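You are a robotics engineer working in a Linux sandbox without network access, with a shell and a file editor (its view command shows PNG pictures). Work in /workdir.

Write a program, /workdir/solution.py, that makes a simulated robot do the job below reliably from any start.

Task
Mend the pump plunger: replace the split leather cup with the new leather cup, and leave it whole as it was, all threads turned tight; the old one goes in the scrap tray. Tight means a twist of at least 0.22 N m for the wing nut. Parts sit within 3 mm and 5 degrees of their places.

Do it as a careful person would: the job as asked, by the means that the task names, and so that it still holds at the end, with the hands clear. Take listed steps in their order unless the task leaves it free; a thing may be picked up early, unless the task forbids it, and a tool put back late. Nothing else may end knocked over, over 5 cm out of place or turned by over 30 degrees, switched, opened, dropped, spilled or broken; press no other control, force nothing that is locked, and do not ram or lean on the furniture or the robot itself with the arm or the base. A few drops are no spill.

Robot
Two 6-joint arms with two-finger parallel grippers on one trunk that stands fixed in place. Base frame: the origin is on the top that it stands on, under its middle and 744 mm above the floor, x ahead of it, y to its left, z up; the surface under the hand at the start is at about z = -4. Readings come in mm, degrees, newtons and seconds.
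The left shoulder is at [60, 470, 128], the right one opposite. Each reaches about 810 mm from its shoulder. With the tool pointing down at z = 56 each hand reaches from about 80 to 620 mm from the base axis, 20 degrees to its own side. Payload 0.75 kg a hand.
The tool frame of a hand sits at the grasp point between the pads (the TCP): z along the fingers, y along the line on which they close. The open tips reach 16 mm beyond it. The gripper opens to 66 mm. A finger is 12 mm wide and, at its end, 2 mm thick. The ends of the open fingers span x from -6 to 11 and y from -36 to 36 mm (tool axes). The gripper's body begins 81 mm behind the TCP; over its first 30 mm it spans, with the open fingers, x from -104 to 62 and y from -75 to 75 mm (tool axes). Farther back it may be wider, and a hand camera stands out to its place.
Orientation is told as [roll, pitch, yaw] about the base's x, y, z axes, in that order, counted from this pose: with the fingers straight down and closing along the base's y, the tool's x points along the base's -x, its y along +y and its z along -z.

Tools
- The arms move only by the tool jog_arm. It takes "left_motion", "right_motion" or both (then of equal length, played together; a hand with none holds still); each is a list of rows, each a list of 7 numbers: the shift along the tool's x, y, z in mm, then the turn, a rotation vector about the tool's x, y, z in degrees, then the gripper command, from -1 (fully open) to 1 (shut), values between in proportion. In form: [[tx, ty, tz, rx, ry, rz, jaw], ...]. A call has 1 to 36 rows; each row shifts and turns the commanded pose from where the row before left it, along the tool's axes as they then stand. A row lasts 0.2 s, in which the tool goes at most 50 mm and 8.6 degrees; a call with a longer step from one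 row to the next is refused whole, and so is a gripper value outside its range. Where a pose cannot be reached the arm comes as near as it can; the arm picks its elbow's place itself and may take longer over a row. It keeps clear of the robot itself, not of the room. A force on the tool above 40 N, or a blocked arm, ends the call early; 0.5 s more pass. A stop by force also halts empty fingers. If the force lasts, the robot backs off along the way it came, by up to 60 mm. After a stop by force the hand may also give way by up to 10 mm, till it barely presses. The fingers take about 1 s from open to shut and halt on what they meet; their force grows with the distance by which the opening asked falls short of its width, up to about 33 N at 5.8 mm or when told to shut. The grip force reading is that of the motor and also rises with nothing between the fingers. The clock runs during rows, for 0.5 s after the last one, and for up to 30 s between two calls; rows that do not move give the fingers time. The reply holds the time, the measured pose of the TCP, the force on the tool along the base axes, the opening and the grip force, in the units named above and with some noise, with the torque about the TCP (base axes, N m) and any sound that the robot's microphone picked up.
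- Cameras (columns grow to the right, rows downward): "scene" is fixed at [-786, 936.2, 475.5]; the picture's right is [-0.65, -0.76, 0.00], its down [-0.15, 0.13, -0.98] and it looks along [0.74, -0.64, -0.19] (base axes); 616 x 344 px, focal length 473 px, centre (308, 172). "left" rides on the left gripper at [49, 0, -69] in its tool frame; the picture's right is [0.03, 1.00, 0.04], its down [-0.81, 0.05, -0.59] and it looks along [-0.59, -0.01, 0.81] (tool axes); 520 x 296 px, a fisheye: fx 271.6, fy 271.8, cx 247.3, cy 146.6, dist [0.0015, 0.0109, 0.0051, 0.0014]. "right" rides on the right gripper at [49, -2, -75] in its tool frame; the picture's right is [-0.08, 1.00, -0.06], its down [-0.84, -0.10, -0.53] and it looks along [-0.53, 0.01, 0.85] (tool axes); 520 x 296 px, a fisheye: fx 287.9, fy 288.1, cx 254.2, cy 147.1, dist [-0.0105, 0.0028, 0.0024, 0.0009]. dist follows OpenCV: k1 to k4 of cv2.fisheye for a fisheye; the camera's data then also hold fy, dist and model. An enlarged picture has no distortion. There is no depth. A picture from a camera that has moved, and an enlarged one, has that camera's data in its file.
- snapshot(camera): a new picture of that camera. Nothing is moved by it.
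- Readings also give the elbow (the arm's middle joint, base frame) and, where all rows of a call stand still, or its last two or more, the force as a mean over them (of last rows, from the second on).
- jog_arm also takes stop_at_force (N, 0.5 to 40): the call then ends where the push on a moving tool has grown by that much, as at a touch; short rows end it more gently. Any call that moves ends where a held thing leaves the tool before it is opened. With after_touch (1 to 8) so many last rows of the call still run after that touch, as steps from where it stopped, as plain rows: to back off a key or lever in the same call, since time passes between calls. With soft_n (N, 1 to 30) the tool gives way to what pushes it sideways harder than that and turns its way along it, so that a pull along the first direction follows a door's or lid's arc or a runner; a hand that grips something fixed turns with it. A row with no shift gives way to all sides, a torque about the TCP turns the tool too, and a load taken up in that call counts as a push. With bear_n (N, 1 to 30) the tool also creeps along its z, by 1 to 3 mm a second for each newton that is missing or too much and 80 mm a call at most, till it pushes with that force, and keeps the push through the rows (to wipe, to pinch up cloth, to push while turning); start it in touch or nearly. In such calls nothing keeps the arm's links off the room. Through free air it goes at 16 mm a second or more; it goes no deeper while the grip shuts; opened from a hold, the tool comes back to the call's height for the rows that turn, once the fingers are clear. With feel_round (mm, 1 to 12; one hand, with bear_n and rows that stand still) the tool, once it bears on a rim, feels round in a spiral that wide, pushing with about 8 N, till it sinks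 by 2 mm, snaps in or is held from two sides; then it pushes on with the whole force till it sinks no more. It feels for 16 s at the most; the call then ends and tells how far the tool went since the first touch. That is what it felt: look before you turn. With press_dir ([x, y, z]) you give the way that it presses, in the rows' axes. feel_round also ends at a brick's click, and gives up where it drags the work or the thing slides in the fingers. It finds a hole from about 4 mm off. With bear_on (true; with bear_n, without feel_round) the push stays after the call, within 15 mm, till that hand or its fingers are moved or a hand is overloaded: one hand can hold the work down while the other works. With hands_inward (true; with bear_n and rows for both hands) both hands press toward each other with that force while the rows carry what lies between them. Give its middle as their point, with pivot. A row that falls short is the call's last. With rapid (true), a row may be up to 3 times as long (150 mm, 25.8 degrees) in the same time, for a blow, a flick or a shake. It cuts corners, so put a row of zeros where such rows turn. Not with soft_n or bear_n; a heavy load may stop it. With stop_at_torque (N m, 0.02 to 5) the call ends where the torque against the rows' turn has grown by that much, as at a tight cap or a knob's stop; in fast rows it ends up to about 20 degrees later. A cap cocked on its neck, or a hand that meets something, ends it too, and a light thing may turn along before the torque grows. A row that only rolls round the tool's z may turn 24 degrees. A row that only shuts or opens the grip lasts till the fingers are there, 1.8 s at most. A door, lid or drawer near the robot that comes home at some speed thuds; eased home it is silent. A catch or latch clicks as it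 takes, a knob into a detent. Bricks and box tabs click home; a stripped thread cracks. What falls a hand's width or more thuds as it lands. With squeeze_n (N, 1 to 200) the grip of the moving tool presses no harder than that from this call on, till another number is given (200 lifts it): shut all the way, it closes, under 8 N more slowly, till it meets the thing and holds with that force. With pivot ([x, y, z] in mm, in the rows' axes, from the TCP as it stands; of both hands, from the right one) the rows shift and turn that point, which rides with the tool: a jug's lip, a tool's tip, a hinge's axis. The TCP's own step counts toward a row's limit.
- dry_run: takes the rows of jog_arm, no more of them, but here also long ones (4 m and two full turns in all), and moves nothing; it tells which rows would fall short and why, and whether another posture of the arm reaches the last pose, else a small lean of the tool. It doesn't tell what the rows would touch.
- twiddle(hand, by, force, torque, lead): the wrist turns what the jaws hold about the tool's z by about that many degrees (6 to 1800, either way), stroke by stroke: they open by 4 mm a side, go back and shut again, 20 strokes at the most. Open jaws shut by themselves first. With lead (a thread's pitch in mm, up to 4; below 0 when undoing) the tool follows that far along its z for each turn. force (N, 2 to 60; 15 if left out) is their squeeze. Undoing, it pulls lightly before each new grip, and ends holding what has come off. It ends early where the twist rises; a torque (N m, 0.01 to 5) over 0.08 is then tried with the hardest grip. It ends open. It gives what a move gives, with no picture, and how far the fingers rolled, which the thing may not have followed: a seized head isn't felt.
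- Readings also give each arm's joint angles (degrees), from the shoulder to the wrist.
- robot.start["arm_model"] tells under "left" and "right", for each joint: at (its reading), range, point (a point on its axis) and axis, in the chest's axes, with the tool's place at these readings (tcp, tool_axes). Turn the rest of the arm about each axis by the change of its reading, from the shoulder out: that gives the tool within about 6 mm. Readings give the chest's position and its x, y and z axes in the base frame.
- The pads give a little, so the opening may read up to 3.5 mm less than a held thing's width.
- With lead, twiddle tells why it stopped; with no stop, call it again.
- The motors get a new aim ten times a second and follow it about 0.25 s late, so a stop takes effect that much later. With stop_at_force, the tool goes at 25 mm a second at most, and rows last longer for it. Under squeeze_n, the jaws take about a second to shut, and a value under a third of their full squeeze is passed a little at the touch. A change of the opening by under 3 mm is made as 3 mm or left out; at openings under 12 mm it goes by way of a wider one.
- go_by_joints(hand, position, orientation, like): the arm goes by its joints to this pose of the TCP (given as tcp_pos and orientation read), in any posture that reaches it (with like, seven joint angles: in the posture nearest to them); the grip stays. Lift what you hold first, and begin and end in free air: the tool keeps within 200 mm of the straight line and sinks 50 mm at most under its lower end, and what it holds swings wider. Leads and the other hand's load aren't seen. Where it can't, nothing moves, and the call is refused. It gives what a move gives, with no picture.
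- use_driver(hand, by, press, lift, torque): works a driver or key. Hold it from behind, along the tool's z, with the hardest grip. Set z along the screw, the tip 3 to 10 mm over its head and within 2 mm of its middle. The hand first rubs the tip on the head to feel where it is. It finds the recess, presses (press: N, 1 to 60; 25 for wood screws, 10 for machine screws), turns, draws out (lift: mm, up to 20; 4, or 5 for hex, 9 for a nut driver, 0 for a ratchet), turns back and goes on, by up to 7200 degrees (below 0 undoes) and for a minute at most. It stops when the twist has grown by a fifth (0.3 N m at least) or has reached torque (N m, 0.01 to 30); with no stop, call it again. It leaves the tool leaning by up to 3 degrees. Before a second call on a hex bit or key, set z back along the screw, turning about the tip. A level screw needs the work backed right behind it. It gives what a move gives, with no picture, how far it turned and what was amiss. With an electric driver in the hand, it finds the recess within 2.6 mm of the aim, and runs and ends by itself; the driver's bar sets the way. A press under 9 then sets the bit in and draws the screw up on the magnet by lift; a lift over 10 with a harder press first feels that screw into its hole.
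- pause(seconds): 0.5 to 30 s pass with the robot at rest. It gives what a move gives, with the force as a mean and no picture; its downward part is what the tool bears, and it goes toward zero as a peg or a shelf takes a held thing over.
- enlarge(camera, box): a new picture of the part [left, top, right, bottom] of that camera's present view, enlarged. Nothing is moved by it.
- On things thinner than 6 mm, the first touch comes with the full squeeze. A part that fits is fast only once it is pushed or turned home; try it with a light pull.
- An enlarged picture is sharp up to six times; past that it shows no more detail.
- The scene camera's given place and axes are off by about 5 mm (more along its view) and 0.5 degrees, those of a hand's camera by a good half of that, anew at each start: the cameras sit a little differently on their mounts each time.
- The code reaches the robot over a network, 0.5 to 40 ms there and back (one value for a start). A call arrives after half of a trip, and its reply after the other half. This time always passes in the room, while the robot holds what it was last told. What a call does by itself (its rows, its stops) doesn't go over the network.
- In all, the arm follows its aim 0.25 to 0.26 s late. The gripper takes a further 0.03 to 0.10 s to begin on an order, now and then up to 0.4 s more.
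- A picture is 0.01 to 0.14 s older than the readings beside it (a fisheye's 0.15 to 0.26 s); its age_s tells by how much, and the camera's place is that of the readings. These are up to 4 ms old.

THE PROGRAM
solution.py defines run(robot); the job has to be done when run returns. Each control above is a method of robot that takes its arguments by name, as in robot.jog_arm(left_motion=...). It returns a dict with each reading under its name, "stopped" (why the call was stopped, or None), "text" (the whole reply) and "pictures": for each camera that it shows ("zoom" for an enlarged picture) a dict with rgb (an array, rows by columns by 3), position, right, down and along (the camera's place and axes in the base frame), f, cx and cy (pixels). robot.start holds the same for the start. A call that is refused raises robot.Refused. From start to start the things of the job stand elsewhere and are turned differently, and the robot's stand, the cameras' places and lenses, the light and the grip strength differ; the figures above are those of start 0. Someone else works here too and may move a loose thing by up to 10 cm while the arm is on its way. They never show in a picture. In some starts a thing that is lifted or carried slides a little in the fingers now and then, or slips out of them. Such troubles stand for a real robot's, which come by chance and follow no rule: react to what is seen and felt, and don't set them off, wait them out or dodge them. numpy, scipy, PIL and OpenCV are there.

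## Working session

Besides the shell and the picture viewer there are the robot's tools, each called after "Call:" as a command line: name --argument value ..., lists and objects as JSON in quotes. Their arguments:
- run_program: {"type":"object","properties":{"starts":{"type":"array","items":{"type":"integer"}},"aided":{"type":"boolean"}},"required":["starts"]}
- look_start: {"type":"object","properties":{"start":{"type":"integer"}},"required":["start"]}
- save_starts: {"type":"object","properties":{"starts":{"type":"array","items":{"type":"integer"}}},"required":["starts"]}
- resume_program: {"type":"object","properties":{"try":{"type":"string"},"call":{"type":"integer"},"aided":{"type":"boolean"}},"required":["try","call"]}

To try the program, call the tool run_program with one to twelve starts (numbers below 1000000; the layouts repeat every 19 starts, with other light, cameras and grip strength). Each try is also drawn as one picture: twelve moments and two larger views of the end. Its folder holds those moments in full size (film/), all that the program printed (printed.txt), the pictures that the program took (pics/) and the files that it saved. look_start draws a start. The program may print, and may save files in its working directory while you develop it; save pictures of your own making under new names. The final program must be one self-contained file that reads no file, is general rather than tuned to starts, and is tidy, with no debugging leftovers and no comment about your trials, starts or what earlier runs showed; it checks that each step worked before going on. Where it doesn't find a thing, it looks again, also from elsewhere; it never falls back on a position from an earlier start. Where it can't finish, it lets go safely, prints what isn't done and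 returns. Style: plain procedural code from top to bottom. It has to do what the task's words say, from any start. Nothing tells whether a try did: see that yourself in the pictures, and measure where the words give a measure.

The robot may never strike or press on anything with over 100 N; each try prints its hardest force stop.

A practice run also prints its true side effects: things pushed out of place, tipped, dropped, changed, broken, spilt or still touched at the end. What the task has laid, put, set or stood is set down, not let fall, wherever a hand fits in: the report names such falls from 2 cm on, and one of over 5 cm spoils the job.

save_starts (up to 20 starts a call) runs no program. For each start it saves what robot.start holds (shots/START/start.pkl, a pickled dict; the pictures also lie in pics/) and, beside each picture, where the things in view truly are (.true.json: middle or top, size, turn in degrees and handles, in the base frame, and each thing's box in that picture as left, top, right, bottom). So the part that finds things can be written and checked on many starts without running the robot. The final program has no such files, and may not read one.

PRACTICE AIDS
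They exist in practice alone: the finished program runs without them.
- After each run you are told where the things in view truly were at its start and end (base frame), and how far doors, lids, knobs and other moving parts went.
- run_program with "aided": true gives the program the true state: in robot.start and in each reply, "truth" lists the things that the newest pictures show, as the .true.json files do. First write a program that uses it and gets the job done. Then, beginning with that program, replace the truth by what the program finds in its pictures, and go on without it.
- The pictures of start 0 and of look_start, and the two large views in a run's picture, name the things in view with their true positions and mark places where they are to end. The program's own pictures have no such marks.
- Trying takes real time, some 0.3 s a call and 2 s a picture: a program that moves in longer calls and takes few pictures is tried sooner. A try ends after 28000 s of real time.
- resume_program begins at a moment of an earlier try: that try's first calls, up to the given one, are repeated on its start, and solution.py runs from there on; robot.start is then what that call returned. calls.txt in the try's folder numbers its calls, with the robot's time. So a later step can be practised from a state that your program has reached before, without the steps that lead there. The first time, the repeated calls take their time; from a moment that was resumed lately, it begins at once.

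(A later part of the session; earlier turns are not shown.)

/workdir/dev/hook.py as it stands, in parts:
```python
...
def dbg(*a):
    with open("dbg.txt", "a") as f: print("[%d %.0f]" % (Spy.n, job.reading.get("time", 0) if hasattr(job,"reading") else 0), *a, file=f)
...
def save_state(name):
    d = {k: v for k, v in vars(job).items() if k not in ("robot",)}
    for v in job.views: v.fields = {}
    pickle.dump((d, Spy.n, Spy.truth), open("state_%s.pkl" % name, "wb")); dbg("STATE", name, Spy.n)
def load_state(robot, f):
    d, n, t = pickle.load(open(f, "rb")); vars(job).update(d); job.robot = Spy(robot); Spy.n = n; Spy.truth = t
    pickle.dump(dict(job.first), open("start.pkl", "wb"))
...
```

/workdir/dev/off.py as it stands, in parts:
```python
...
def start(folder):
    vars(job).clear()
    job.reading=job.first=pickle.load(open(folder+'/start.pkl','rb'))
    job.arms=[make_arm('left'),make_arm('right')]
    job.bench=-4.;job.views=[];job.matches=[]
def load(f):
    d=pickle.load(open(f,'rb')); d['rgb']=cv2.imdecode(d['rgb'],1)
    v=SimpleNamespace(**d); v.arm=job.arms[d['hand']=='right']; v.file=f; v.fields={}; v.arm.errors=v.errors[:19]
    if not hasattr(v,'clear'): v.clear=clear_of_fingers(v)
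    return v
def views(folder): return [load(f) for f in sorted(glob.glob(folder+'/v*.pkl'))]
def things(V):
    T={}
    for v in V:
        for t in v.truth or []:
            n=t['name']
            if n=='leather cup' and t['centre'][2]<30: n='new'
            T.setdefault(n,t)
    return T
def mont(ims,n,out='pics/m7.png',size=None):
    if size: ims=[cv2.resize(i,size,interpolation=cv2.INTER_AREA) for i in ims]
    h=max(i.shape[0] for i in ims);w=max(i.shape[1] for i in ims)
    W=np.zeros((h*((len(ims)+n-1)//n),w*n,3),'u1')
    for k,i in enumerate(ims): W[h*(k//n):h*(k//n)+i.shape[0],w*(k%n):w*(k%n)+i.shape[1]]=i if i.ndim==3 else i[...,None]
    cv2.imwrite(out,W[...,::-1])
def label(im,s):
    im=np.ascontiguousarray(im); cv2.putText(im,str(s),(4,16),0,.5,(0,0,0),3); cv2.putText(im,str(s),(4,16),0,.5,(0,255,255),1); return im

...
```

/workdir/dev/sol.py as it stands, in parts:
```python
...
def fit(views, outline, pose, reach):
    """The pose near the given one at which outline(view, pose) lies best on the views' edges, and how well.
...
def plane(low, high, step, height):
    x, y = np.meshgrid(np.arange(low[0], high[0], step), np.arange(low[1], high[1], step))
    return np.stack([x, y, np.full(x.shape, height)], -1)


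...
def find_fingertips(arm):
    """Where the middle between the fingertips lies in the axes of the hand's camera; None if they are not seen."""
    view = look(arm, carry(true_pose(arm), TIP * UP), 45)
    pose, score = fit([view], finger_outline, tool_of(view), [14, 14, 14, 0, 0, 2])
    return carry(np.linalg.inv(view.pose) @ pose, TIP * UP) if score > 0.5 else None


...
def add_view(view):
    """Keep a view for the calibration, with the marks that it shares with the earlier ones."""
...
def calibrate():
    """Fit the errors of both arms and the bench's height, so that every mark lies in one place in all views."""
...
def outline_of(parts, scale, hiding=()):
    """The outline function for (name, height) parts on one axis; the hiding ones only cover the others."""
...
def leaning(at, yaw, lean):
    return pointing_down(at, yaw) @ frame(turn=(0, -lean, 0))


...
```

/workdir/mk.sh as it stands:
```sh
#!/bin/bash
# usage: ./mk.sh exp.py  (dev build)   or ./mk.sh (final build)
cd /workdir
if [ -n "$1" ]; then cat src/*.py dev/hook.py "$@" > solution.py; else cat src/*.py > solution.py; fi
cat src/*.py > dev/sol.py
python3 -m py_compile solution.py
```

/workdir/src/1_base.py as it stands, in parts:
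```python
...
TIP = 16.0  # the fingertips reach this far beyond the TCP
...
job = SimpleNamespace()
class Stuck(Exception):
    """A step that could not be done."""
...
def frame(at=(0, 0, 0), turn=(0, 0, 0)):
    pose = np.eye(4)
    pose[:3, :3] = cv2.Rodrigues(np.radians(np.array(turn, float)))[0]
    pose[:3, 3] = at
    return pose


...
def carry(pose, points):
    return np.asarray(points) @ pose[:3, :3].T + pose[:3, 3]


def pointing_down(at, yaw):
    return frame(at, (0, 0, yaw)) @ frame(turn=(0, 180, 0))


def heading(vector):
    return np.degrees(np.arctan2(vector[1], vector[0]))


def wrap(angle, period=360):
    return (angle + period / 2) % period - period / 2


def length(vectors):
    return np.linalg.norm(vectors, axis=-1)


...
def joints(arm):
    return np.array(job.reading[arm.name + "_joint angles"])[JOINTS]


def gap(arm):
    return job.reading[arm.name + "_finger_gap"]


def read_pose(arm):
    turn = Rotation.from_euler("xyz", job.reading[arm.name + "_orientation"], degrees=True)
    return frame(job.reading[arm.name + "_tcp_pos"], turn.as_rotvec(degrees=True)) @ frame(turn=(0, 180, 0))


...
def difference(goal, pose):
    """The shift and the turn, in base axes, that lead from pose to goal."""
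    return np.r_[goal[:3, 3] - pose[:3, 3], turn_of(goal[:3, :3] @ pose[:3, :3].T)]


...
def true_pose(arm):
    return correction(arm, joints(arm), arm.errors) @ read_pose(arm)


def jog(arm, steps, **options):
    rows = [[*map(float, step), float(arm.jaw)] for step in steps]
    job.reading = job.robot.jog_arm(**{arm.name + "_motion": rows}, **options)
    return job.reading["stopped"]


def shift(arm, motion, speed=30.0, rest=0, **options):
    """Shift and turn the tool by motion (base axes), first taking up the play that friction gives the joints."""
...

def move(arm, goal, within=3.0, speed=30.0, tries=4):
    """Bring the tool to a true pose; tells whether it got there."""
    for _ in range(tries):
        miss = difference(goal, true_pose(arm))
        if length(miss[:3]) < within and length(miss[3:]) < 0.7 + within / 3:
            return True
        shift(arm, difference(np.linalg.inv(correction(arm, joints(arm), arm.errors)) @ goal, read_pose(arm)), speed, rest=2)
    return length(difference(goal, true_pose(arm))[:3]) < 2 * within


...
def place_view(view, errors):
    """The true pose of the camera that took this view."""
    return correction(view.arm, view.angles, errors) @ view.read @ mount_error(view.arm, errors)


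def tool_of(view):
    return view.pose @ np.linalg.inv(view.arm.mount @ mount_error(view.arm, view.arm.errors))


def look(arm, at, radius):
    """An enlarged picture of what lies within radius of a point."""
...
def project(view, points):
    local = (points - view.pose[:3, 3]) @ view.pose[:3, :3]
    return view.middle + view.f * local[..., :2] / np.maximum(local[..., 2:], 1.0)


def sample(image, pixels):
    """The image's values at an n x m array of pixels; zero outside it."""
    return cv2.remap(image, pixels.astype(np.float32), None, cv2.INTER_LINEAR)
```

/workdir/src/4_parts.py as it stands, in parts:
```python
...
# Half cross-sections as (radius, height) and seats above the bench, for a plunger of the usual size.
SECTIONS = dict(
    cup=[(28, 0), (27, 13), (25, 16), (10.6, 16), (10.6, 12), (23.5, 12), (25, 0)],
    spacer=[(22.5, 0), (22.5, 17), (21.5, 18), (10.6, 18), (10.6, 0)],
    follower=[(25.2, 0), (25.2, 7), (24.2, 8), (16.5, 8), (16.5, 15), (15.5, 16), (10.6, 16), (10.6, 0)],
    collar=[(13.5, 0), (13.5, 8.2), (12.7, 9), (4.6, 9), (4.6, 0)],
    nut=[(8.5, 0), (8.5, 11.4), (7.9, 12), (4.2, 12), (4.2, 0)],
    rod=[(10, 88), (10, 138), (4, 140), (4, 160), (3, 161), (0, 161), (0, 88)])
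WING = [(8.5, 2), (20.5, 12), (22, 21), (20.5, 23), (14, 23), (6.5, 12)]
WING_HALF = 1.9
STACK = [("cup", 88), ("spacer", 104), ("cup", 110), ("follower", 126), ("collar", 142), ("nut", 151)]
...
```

View /workdir/pics/m7.png

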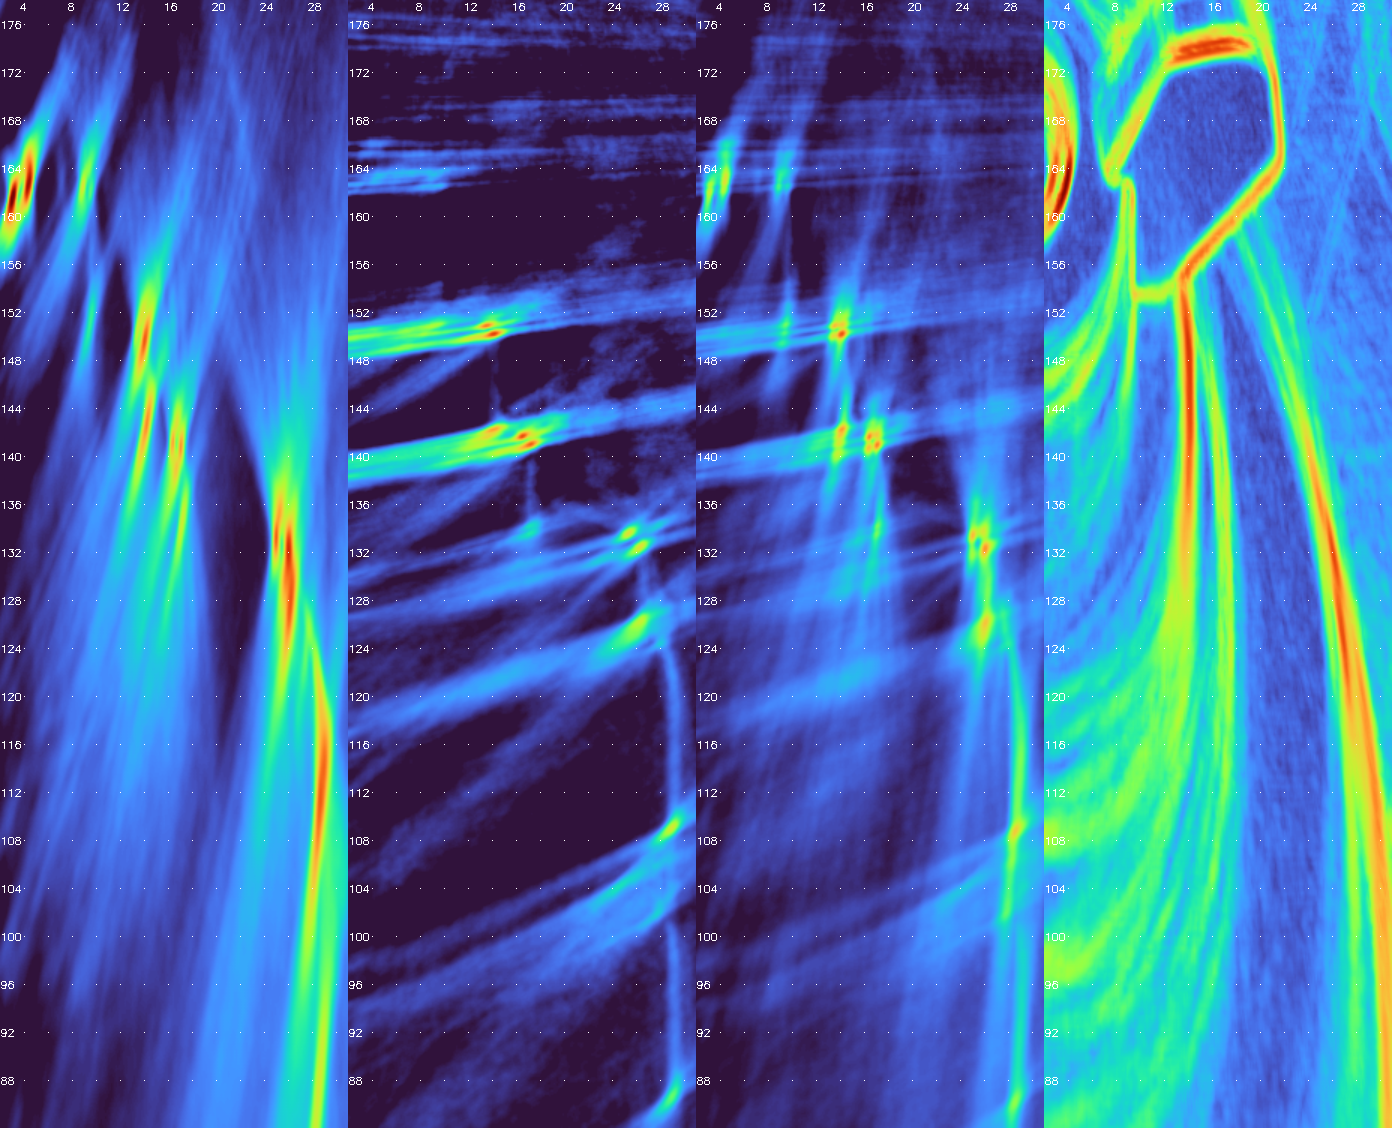

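```bash
cd /workdir && cat > dev/t7.py <<'E'
from off import *
def ring(r,z):
    a=np.linspace(0,2*np.pi,120,endpoint=False)[:,None]+[0,.01]; return np.stack([r*np.cos(a),r*np.sin(a),z+0*a],-1)
for f in sorted(glob.glob('runs/011_*'))[:4]:
    start(f); V=views(f); T=things(V); 
    for v in V[:24]: v.pose=place_view(v,v.arm.errors)
    b=V[-1].bench
    for v in V[29:31]:
        p,sc=fit([v],finger_outline,tool_of(v),[3,3,5]); print('  fingers',difference(p,tool_of(v))[:3],round(sc,2),round(v.f))
    c=T['wing nut']['centre']
    for name,r0,z in(('hole',4.3,T['wing nut']['foot_top_z'][0]+12),('collar',13.5,T['steel collar']['foot_top_z'][1]),('foll',25,T['brass follower']['foot_top_z'][0]+7)):
        res=[(*fit(V[24:30],lambda v,p:ring(r,0),frame((c[0],c[1],z)),[8,8,4]),r) for r in r0*np.arange(.92,1.1,.01)]
        p,sc,r=max(res,key=lambda x:x[1]); print(f,name,p[:3,3],z,round(sc,2),'dia %.2f'%(2*r),T['steel collar']['size'],T['brass follower']['size'])
    res=[(*fit(V[:6]+V[12:18],outline_of([('cup',0)],s),frame((*T['new']['centre'][:2],b)),[8,8]),s) for s in np.arange(.92,1.1,.01)]
    p,sc,r=max(res,key=lambda x:x[1]); print(' new',p[:3,3],sc,56*r,T['new']['size'])
E
python3 dev/t7.py
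```

```text
  fingers [-0.04 -0.02  0.17] 0.45 638
  fingers [0.01 0.04 0.02] 0.7 533
runs/011_start20 hole [221.75 -11.45 158.64] 159.0 0.74 dia 8.34 [26.0, 26.0, 9.0] [49.0, 49.0, 16.0]
runs/011_start20 collar [221.71 -11.42 145.48] 146.0 0.43 dia 27.27 [26.0, 26.0, 9.0] [49.0, 49.0, 16.0]
runs/011_start20 foll [221.56 -11.47 127.88] 128.0 0.63 dia 50.50 [26.0, 26.0, 9.0] [49.0, 49.0, 16.0]
 new [229.82 145.17   0.44] 0.6208480428217806 57.120000000000005 [54.0, 54.0, 16.0]
  fingers [-0.16  0.03  0.19] 0.36 664
  fingers [-0.17  0.04  0.24] 0.67 560
runs/011_start21 hole [273.35  57.41 154.64] 156.0 0.69 dia 8.86 [28.0, 28.0, 9.0] [51.0, 51.0, 16.0]
runs/011_start21 collar [273.21  57.36 142.39] 144.0 0.39 dia 28.62 [28.0, 28.0, 9.0] [51.0, 51.0, 16.0]
runs/011_start21 foll [273.4   57.47 123.04] 125.0 0.49 dia 53.00 [28.0, 28.0, 9.0] [51.0, 51.0, 16.0]
 new [244.47 162.77 -10.34] 0.4897149003787882 59.920000000000016 [57.0, 57.0, 16.0]
  fingers [ 0.02 -0.2   0.39] 0.49 695
  fingers [-0.01 -0.16  0.26] 0.7 598
runs/011_start25 hole [167.64  -3.71 155.45] 156.0 0.63 dia 8.60 [26.0, 26.0, 9.0] [49.0, 49.0, 16.0]
runs/011_start25 collar [167.65  -3.74 140.75] 142.0 0.38 dia 27.54 [26.0, 26.0, 9.0] [49.0, 49.0, 16.0]
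runs/011_start25 foll [167.57  -3.77 123.58] 125.0 0.54 dia 51.00 [26.0, 26.0, 9.0] [49.0, 49.0, 16.0]
 new [ 216.91 -166.58   -4.16] 0.5899286399177094 57.120000000000005 [54.0, 54.0, 16.0]
  fingers [-0.02  0.04 -0.03] 0.41 650
  fingers [ 0.04 -0.03 -0.19] 0.66 545
runs/011_start29 hole [186.16  41.78 144.81] 147.0 0.68 dia 8.17 [25.0, 25.0, 8.0] [47.0, 47.0, 15.0]
runs/011_start29 collar [186.12  41.67 132.61] 134.0 0.47 dia 26.46 [25.0, 25.0, 8.0] [47.0, 47.0, 15.0]
runs/011_start29 foll [186.31  41.64 115.59] 118.0 0.51 dia 49.50 [25.0, 25.0, 8.0] [47.0, 47.0, 15.0]
 new [276.56 192.02  -8.01] 0.5450384404962784 55.440000000000005 [53.0, 53.0, 15.0]
```

```bash
cd /workdir && python3 - <<'E'
s=open('src/4_parts.py').read()
a=s.index('SECTIONS = dict'); b=s.index('WING_HALF')
s=s[:a]+'''SECTIONS = dict(
    cup=[(28.9, -0.7), (28.9, 9), (28, 13.5), (26.3, 16), (10.9, 16), (10.9, 12), (24, 12), (26, -0.7)],
    spacer=[(23.2, 0), (23.2, 17), (22.2, 18), (10.9, 18), (10.9, 0)],
    follower=[(26, 0.1), (26, 6.3), (25, 7.5), (17, 7.5), (17, 15), (16.4, 15.7), (10.9, 15.7), (10.9, 0)],
    collar=[(14.1, 0.2), (14.1, 8.2), (13.5, 8.9), (4.8, 8.9), (4.8, 0)],
    nut=[(9.4, 0.2), (9.4, 11), (8.8, 11.6), (4.35, 11.6), (4.35, 0)],
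    rod=[(10, 88), (10, 138), (4, 140), (4, 161), (3.1, 162), (0, 162), (0, 88)])
WING = [(9.4, 2), (13, 2.3), (21, 12), (21.4, 15), (20.5, 21), (19, 22.3), (12, 21.2), (7.5, 11.6)]
'''+s[b:]
open('src/4_parts.py','w').write(s)
s=open('src/1_base.py').read()
s=s.replace('''def move(arm, goal, within=3.0, speed=30.0, tries=4):
    """Bring the tool to a true pose; tells whether it got there."""
''','''def roll_at(arm, pose):
    """About the angle that the wrist's last joint needs for a pose."""
    return wrap(heading(carry(pose, -WRIST * UP) - arm.points[0]) - heading(pose[:3, 1]) + 90)


def move(arm, goal, within=3.0, speed=30.0, tries=4):
    """Bring the tool to a true pose; tells whether it got there."""
    roll = roll_at(arm, goal) - joints(arm)[5]
    if abs(roll) > 70:
        shift(arm, np.r_[0, 0, 0, roll * read_pose(arm)[:3, 2]])
''')
s=s.replace('''UP = np''','''WRIST = 200.0  # the wrist lies this far behind it
UP = np''',1)
open('src/1_base.py','w').write(s)
E
cat > src/6_nut.py <<'E'

# ---------------------------------------------------------------- the plunger and its wing nut

def facing(arm, point):
    return heading(point - arm.points[0])


def measure_plunger(arm):
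    """Look at the plunger from all round, for its axis, its size and the way that its nut stands."""
    top, views = job.foot + 151 * job.scale * UP, []
    for yaw in (-115, 0, 115):
        move(arm, pointing_down(top + 65 * UP, facing(arm, top) + yaw), 5)
        views.append(look(arm, top - 12 * UP, 50))
    pose, reach = frame(top), 10
    for step in (0.015, 0.003):
        fits = []
        for scale in job.scale + step * np.arange(-3, 4):
            found, score = fit(views, outline_of(lowered(STACK[:5], 151), scale, lowered(STACK[5:], 151)), pose, [reach] * 3)
            fits.append((score, scale, found))
        (score, job.scale, pose), reach = max(fits, key=lambda found: found[0]), 2
    if score < 0.25:
        raise Stuck("the plunger could not be measured")
    job.foot = pose[:3, 3] - 151 * job.scale * UP
    nut = outline_of([("nut", 0)], job.scale)
    job.nut = max((fit(views, nut, pose @ frame(1.5 * UP, yaw * UP), [0, 0, 4, 0, 0, 9]) for yaw in range(0, 180, 10)),
                  key=lambda found: found[1])[0]


def lowered(parts, by):
    return [(name, height - by) for name, height in parts]


def see_nut(arm):
    """Measure the nut on its stud anew; tells how far it stands above the collar."""
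    view = look(arm, job.nut[:3, 3], 40)
    seat, score = fit([view], outline_of(lowered(STACK[2:5], 151), job.scale, [("nut", job.rise)]), job.nut @ frame(-job.rise * UP), [4, 4, 4])
    job.nut, nut_score = fit([view], outline_of([("nut", 0)], job.scale), seat @ frame(job.rise * UP), [1, 1, 3, 0, 0, 15])
    job.rise = job.nut[2, 3] - seat[2, 3]
    dbg("nut", seat[:3, 3], round(score, 2), job.nut[:3, 3] - seat[:3, 3], round(heading(job.nut[:3, 0]), 1), round(nut_score, 2), "in tool", carry(np.linalg.inv(true_pose(arm)), job.nut[:3, 3]))


def set_jaw(arm, jaw, **options):
    arm.jaw = jaw
    jog(arm, [np.zeros(6)] * 2, **options)


def nut_grip(arm):
    yaw = heading(true_pose(arm)[:3, 1]) - 90
    return pointing_down(job.nut[:3, 3] + (TIP + 6) * UP, yaw + wrap(heading(job.nut[:3, 0]) - 90 - yaw, 180))


def take_wings(arm):
    for _ in range(4):
        see_nut(arm)
        miss = difference(nut_grip(arm), true_pose(arm))
        move(arm, nut_grip(arm), 1.5, tries=3)
        if length(miss[:3]) < 5:
            break
    set_jaw(arm, 1)


def roll(arm, angle, **options):
    before = joints(arm)[5]
    count = int(np.ceil(abs(angle) / 20))
    stopped = jog(arm, [np.r_[0, 0, 0, 0, 0, angle / count]] * count, **options)
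    return joints(arm)[5] - before

E
cat >> dev/hook.py <<'E'
def observer(other, nut):
    h = heading(nut - other.points[0]); d = np.array([np.cos(np.radians(h)), np.sin(np.radians(h)), 0])
    move(other, leaning(nut - 250 * d + 0 * UP, h, 30), 5)
E
cat > dev/e3.py <<'E'
def run(robot):
    import os
    load_state(robot, "/workdir/runs/011_" + os.getcwd().split("_")[-1] + "/state_survey.pkl")
    nut = np.array(job.T["wing nut"]["centre"]); arm = job.arms[int(nut[1] < 0)]; other = job.arms[int(nut[1] >= 0)]
    job.foot = np.r_[nut[:2], job.bench]; job.scale = job.T["new"]["size"][0] / 56
    observer(other, nut)
    move(arm, pointing_down(nut + 100 * UP, facing(arm, nut)), 10)
    measure_plunger(arm); job.rise = job.nut[2, 3] - job.foot[2] - 151 * job.scale
    dbg(job.scale, job.foot, job.bench, job.rise)
    yaw = facing(arm, nut) - 90; yaw += wrap(heading(job.nut[:3, 0]) - 90 - yaw, 180)
    if roll_at(arm, pointing_down(nut, yaw)) > 165: yaw += 180
    move(arm, pointing_down(job.nut[:3, 3] + 55 * UP, yaw), 3)
    for k in range(24):
        take_wings(arm); g = gap(arm)
        went = roll(arm, -min(182, joints(arm)[5] + 168))
        job.nut = job.nut @ frame(turn=-went * UP); job.rise += 0.6; job.nut[2, 3] += 0.6
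        look(other, job.nut[:3, 3], 32)
        z0 = true_pose(arm)[2, 3]
        save_state("s%d" % k) if k in (0,) else 0
        shift(arm, np.r_[4 * UP, 0, 0, 0], rest=1)
        dz = true_pose(arm)[2, 3] - z0
        dbg("stroke", k, g, gap(arm), went, "pull %.1f" % dz)
        r0 = job.rise
        if dz > 1.5: job.rise += dz / 2; job.nut[2, 3] += dz / 2
        see_nut(arm)
        if job.rise - r0 > 1.5 or gap(arm) < 30: break
        set_jaw(arm, -1)
        roll(arm, 180 if joints(arm)[5] < -12 else 1)
    save_state("off")
    shift(arm, np.r_[20 * UP, 0, 0, 0], 5, rest=1)
    look(other, job.nut[:3, 3], 32); look(arm, job.nut[:3, 3] + 10 * UP, 40)
    print(k, job.rise)
E
./mk.sh dev/e3.py
```

```text
(no output)
```

Call:
resume_program --try "011_start20" --call 50 --aided true

```text
start 20: the program ran to its end; ended at 258 s after 150 calls; force stops 0; side effects: pl nut is still touched; picture: runs/012_start20/film.png
truly, at the start (base frame, mm): leather cup middle [229.0, 146.0, 7.0], turned -176.0 degrees; leather cup middle [222.0, -11.0, 114.0], turned -86.0 degrees; brass follower middle [222.0, -11.0, 129.0], turned -86.0 degrees; steel collar middle [222.0, -11.0, 141.0], turned -86.0 degrees; wing nut middle [222.0, -11.0, 158.0], turned -70.0 degrees; split leather cup middle [222.0, -11.0, 92.0], turned -86.0 degrees; scrap top [128.0, -164.0, 3.0], turned -95.0 degrees; plunger leaflet middle [463.0, 5.0, 132.0], turned -80.0 degrees; scrap tray middle [128.0, -164.0, 11.0], turned -95.0 degrees
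truly, at the end (base frame, mm): leather cup middle [229.0, 146.0, 7.0], turned -176.0 degrees; leather cup middle [222.0, -11.0, 114.0], turned -86.0 degrees; brass follower middle [222.0, -11.0, 129.0], turned -86.0 degrees; steel collar middle [222.0, -11.0, 141.0], turned -86.0 degrees; wing nut middle [221.0, -13.0, 191.0], turned -48.0 degrees; split leather cup middle [222.0, -11.0, 92.0], turned -86.0 degrees; scrap top [128.0, -164.0, 3.0], turned -95.0 degrees; plunger leaflet middle [463.0, 5.0, 132.0], turned -80.0 degrees; scrap tray middle [128.0, -164.0, 11.0], turned -95.0 degrees
11 14.012635756073053
```

```bash
cd /workdir && cut -c1-150 runs/012_start20/dbg.txt; cat > dev/show.py <<'E'
# show.py folder ncols size hand|all [from to [step]]
from off import *
f=sys.argv[1]; start(f); a=[int(x) for x in sys.argv[5:]]+[0,9999,1][len(sys.argv)-5:]
V=[load(x) for x in sorted(glob.glob(f+'/v*.pkl')) if a[0]<=int(x[-8:-4])<=a[1]]
V=[v for v in V if sys.argv[4] in('all',v.hand)][::a[2]]
n=int(sys.argv[3]); mont([label(cv2.resize(v.rgb,(n,n),interpolation=cv2.INTER_AREA),v.n) for v in V],int(sys.argv[2]))
E
python3 dev/show.py runs/012_start20 5 300 all 125 999
```

```text
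[60 98] 0.9732857142857143 [221.54 -11.65  -0.91] 0.44334460547690424 1.3409271598706027
[63 104] nut [221.82 -11.28 145.45] 0.42 [-0.47 -0.2   2.5 ] 109.2 0.53 in tool [ 1.05  0.51 53.13]
[66 107] nut [222.16 -11.41 145.77] 0.39 [-0.49 -0.14  1.91] 109.0 0.57 in tool [-0.41 -0.59 23.42]
[70 113] STATE s0 70
[71 114] stroke 0 41.1 41.1 -181.20000000000002 pull 0.1
[72 114] nut [221.41 -11.8  145.83] 0.41 [0.24 0.12 2.07] -68.1 0.54 in tool [-0.99  0.   23.49]
[75 118] nut [221.84 -11.81 145.85] 0.4 [-0.26 -0.07  2.07] -71.8 0.57 in tool [ 0.51 -1.43 25.69]
[81 125] stroke 1 41.1 41.1 -181.1 pull 0.0
[82 125] nut [221.22 -11.74 145.57] 0.42 [0.39 0.17 3.  ] 113.4 0.54 in tool [-0.63  0.11 21.39]
[85 129] nut [221.91 -11.37 145.64] 0.39 [-0.36 -0.16  3.07] 110.1 0.56 in tool [-0.12  0.44 29.26]
[89 133] nut [222.01 -11.43 145.72] 0.39 [-0.38 -0.1   2.97] 113.4 0.58 in tool [ 0.09 -0.92 20.53]
[94 140] stroke 2 41.1 41.1 -181.7 pull 4.2
[95 140] nut [221.21 -11.56 145.26] 0.43 [0.31 0.14 3.52] -64.4 0.53 in tool [ 0.6  -0.08 27.01]
[98 144] nut [221.8  -11.24 146.22] 0.41 [-0.25 -0.2   3.35] -67.7 0.56 in tool [ 1.02 -0.33 31.56]
[102 148] nut [222.1  -11.28 145.82] 0.39 [-0.39 -0.16  3.72] -64.4 0.58 in tool [ 0.06  0.6  19.78]
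[107 155] stroke 3 41.1 41.1 -181.20000000000002 pull 0.1
[108 155] nut [221.51 -11.73 145.37] 0.43 [0.23 0.09 3.94] 117.2 0.55 in tool [-1.15  0.15 22.72]
[111 158] nut [221.42 -11.23 145.7 ] 0.4 [-0.27 -0.18  4.19] 114.3 0.57 in tool [ 0.29 -1.7  23.87]
[118 168] stroke 4 41.1 41.1 -181.4 pull 0.1
[119 168] nut [221.5  -11.77 145.5 ] 0.43 [0.21 0.11 4.41] -61.4 0.56 in tool [-1.19  0.09 21.01]
[122 172] nut [221.78 -11.5  145.7 ] 0.41 [-0.34 -0.17  4.93] -63.8 0.58 in tool [ 1.29 -1.05 21.51]
[129 181] stroke 5 41.1 41.1 -181.2 pull 0.1
[130 181] nut [221.29 -11.94 145.4 ] 0.42 [0.32 0.14 5.42] 120.3 0.55 in tool [-0.96  0.27 22.42]
[133 185] nut [221.91 -11.38 145.67] 0.4 [-0.32 -0.19  5.49] 117.5 0.57 in tool [-0.09  0.64 25.6 ]
[139 192] stroke 6 41.1 41.1 -181.1 pull 0.0
[140 192] nut [221.35 -11.92 145.57] 0.43 [0.34 0.11 5.93] -58.5 0.57 in tool [-2.12  0.39 19.57]
[143 196] nut [221.66 -11.44 145.78] 0.39 [-0.26 -0.19  6.16] -60.7 0.58 in tool [-0.72  0.18 20.4 ]
[150 205] stroke 7 41.1 41.1 -181.3 pull 0.5
[151 205] nut [221.4  -11.82 145.62] 0.43 [0.41 0.21 6.87] 123.3 0.57 in tool [ 0.05  0.22 22.49]
[154 209] nut [222.49 -11.09 145.77] 0.4 [-0.36 -0.21  6.81] 120.4 0.57 in tool [-1.05  0.48 27.61]
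[157 212] nut [222.14 -11.25 145.77] 0.4 [-0.34 -0.16  6.79] 123.3 0.57 in tool [ 0.7  -0.04 21.14]
[164 220] stroke 8 41.1 41.1 -181.5 pull 0.3
[165 220] nut [221.37 -11.76 145.34] 0.43 [0.39 0.28 7.47] -54.4 0.59 in tool [ 0.31 -0.21 19.63]
[168 224] nut [221.3  -11.75 145.98] 0.41 [-0.19 -0.13  7.03] -57.8 0.57 in tool [ 1.42 -0.19 22.71]
[174 232] stroke 9 41.1 41.4 -181.39999999999998 pull 2.2
[175 232] nut [220.88 -12.35 146.06] 0.44 [0.33 0.14 7.88] 127.1 0.57 in tool [-1.05  0.22 23.01]
[178 236] nut [221.77 -11.4  145.66] 0.4 [-0.37 -0.28  8.19] 124.2 0.56 in tool [ 0.14 -0.37 27.41]
[182 240] nut [222.08 -11.25 145.63] 0.41 [-0.34 -0.24  8.03] 127.4 0.59 in tool [-0.61 -0.13 21.56]
[187 246] stroke 10 41.1 41.1 -181.3 pull 0.1
[188 246] nut [221.43 -11.88 145.53] 0.43 [0.23 0.18 8.07] -49.9 0.58 in tool [ 0.98 -0.05 22.67]
[191 250] nut [221.49 -11.46 147.48] 0.42 [-0.26 -0.25  8.63] -52.6 0.56 in tool [ 3.05 -1.47 23.17]
[196 257] stroke 11 41.1 41.1 -181.2 pull 5.0
[197 257] nut [221.46 -11.8  145.59] 0.47 [-0.23 -0.61 14.01] 128.7 0.21 in tool [-0.67 -0.5  24.94]
[197 257] STATE off 197
```

View /workdir/pics/m7.png

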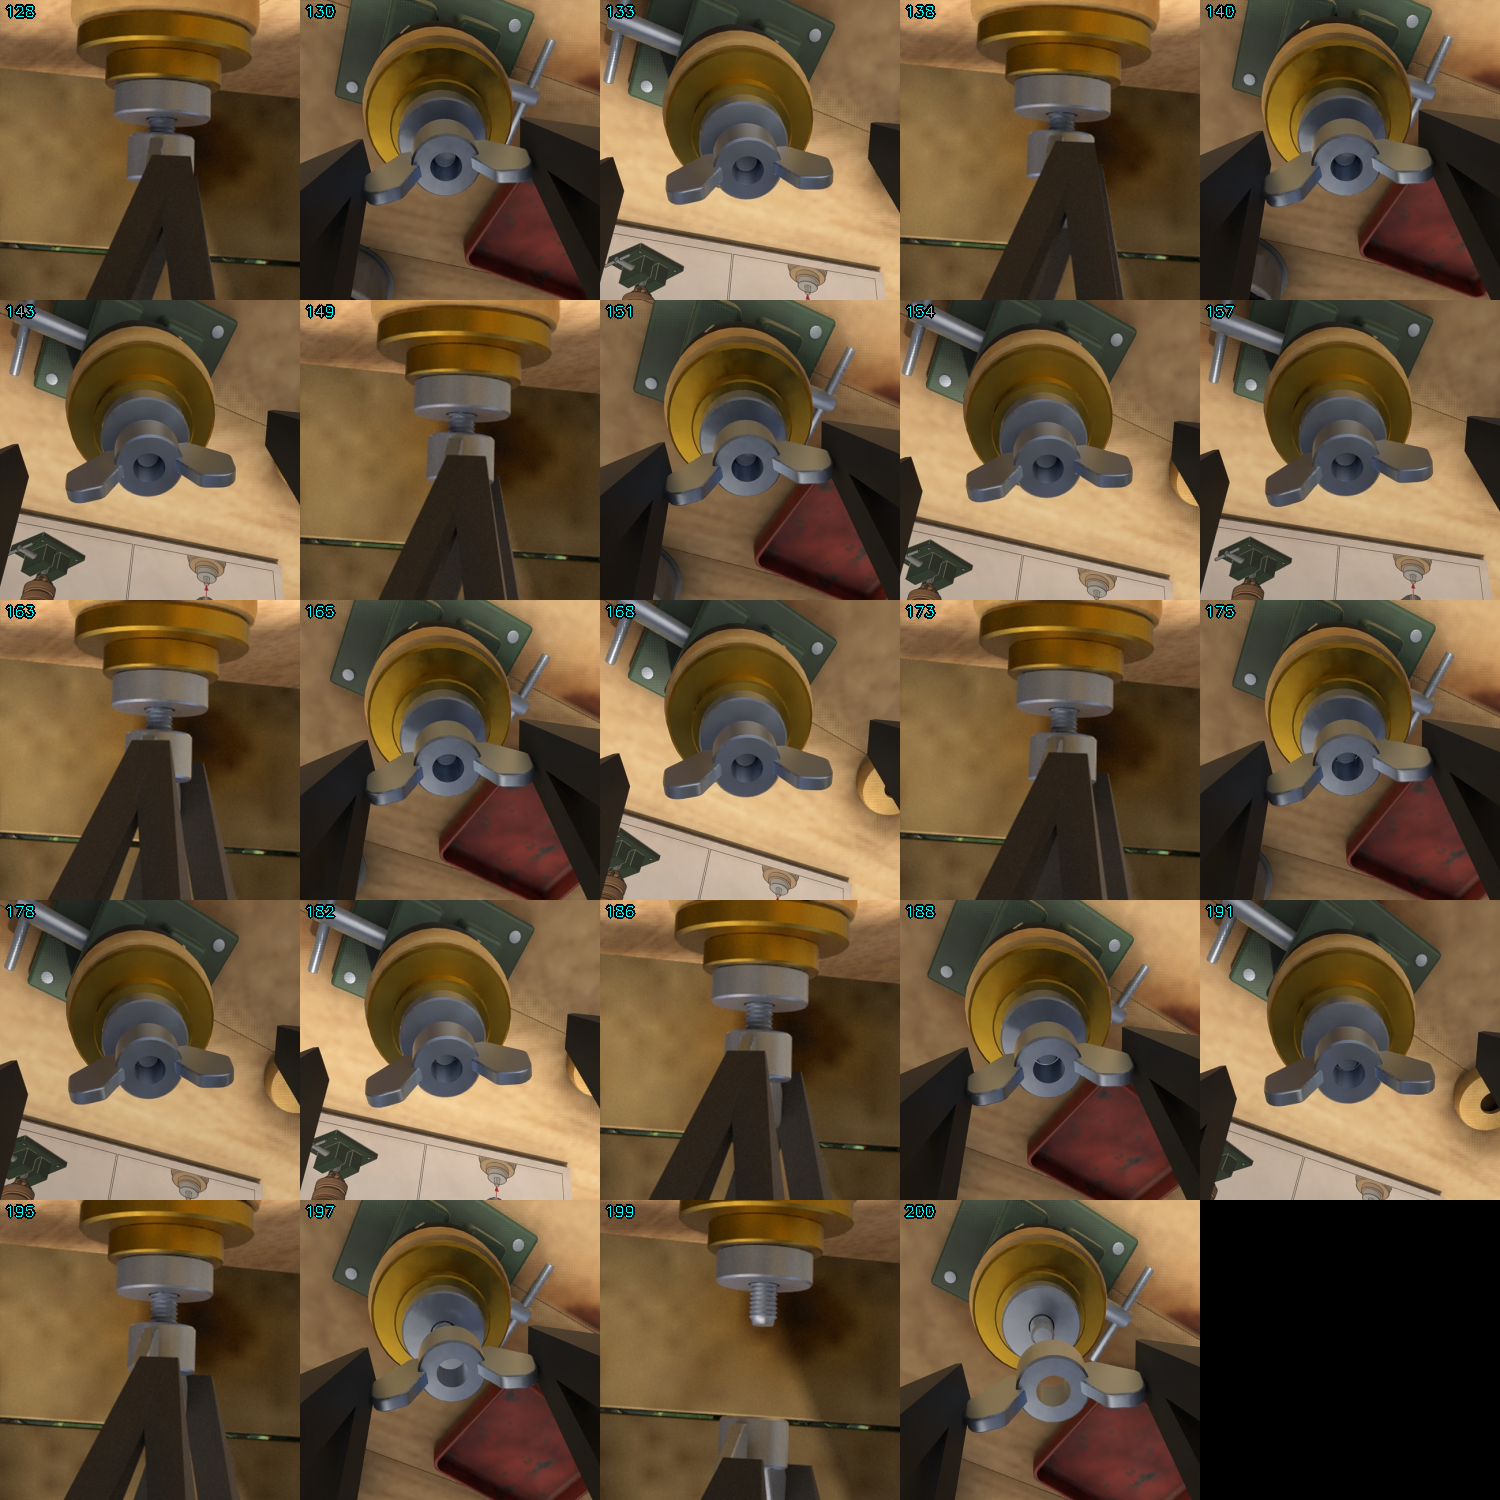

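```bash
cd /workdir
cat > dev/t8.py <<'E'
from off import *
# calibrate on high views only, cache
for f in (sorted(glob.glob('runs/010_*'))+sorted(glob.glob('runs/011_*')))[int(sys.argv[1])::2]:
    start(f); V=views(f); k=15 if '010_' in f else 12
    for a in job.arms: a.errors=np.zeros(19)
    for a,v in zip(job.arms,(V[12],V[27]) if k==15 else (V[11],V[23])):
        v.pose=place_view(v,a.errors); sol.look=lambda *k: v
        a.tips=find_fingertips(a)
    for v in V[:6]+V[k:k+6]: add_view(v)
    calibrate()
    pickle.dump(([a.errors for a in job.arms],job.bench,[v.file for v in job.views],things(V)),open(f+'/calhi.pkl','wb'))
E
cat >> dev/off.py <<'E'
def hi(f):
    start(f); E,job.bench,fs,T=pickle.load(open(f+'/calhi.pkl','rb')); job.views=[load(x) for x in fs]
    for a,e in zip(job.arms,E): a.errors=e
    for v in job.views: v.pose=place_view(v,v.arm.errors)
    return T
E
export OMP_NUM_THREADS=1; (python3 dev/t8.py 0 & python3 dev/t8.py 1; wait)
cat > dev/t9.py <<'E'
from off import *
ims=[]
for f in sorted(glob.glob('runs/01[01]_*')):
    T=hi(f); grid=plane((-200,-480),(560,480),1.5,job.bench); t=time.time()
    S=Q=N=0;C=[]
    for v in job.views:
        px=project(v,grid); m=cv2.erode(sample(v.clear,px),np.ones((9,9))).astype('f4')*(length(grid-v.pose[:3,3])<560)
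        rgb=sample(v.rgb,px); C.append(np.where(m[...,None]>0,rgb,np.nan)[::2,::2])
        g=np.log(rgb.mean(2,dtype='f4')+10); g=cv2.GaussianBlur(g,(0,0),.9)-cv2.GaussianBlur(g,(0,0),2.5)
        g=g/np.sqrt(cv2.GaussianBlur(g*g,(0,0),3)+1e-6)*m
        S=S+g;Q=Q+g*g;N=N+m
    b=lambda x: cv2.GaussianBlur(x,(0,0),6)
    c=b(S*S-Q)/(b((N-1)*Q)+1)
    im=np.nan_to_num(np.nanmedian(C,0)).astype('u1')
    ims+=[label(im,f[-7:]),cv2.applyColorMap((np.clip(c[::2,::2],0,1)*255).astype('u1'),cv2.COLORMAP_TURBO)[...,::-1]]
mont(ims,8,size=(210,266))
E
python3 dev/t9.py 2>&1 | tail -3
```

```text
/workdir/dev/t9.py:14: RuntimeWarning: All-NaN slice encountered
  im=np.nan_to_num(np.nanmedian(C,0)).astype('u1')
```

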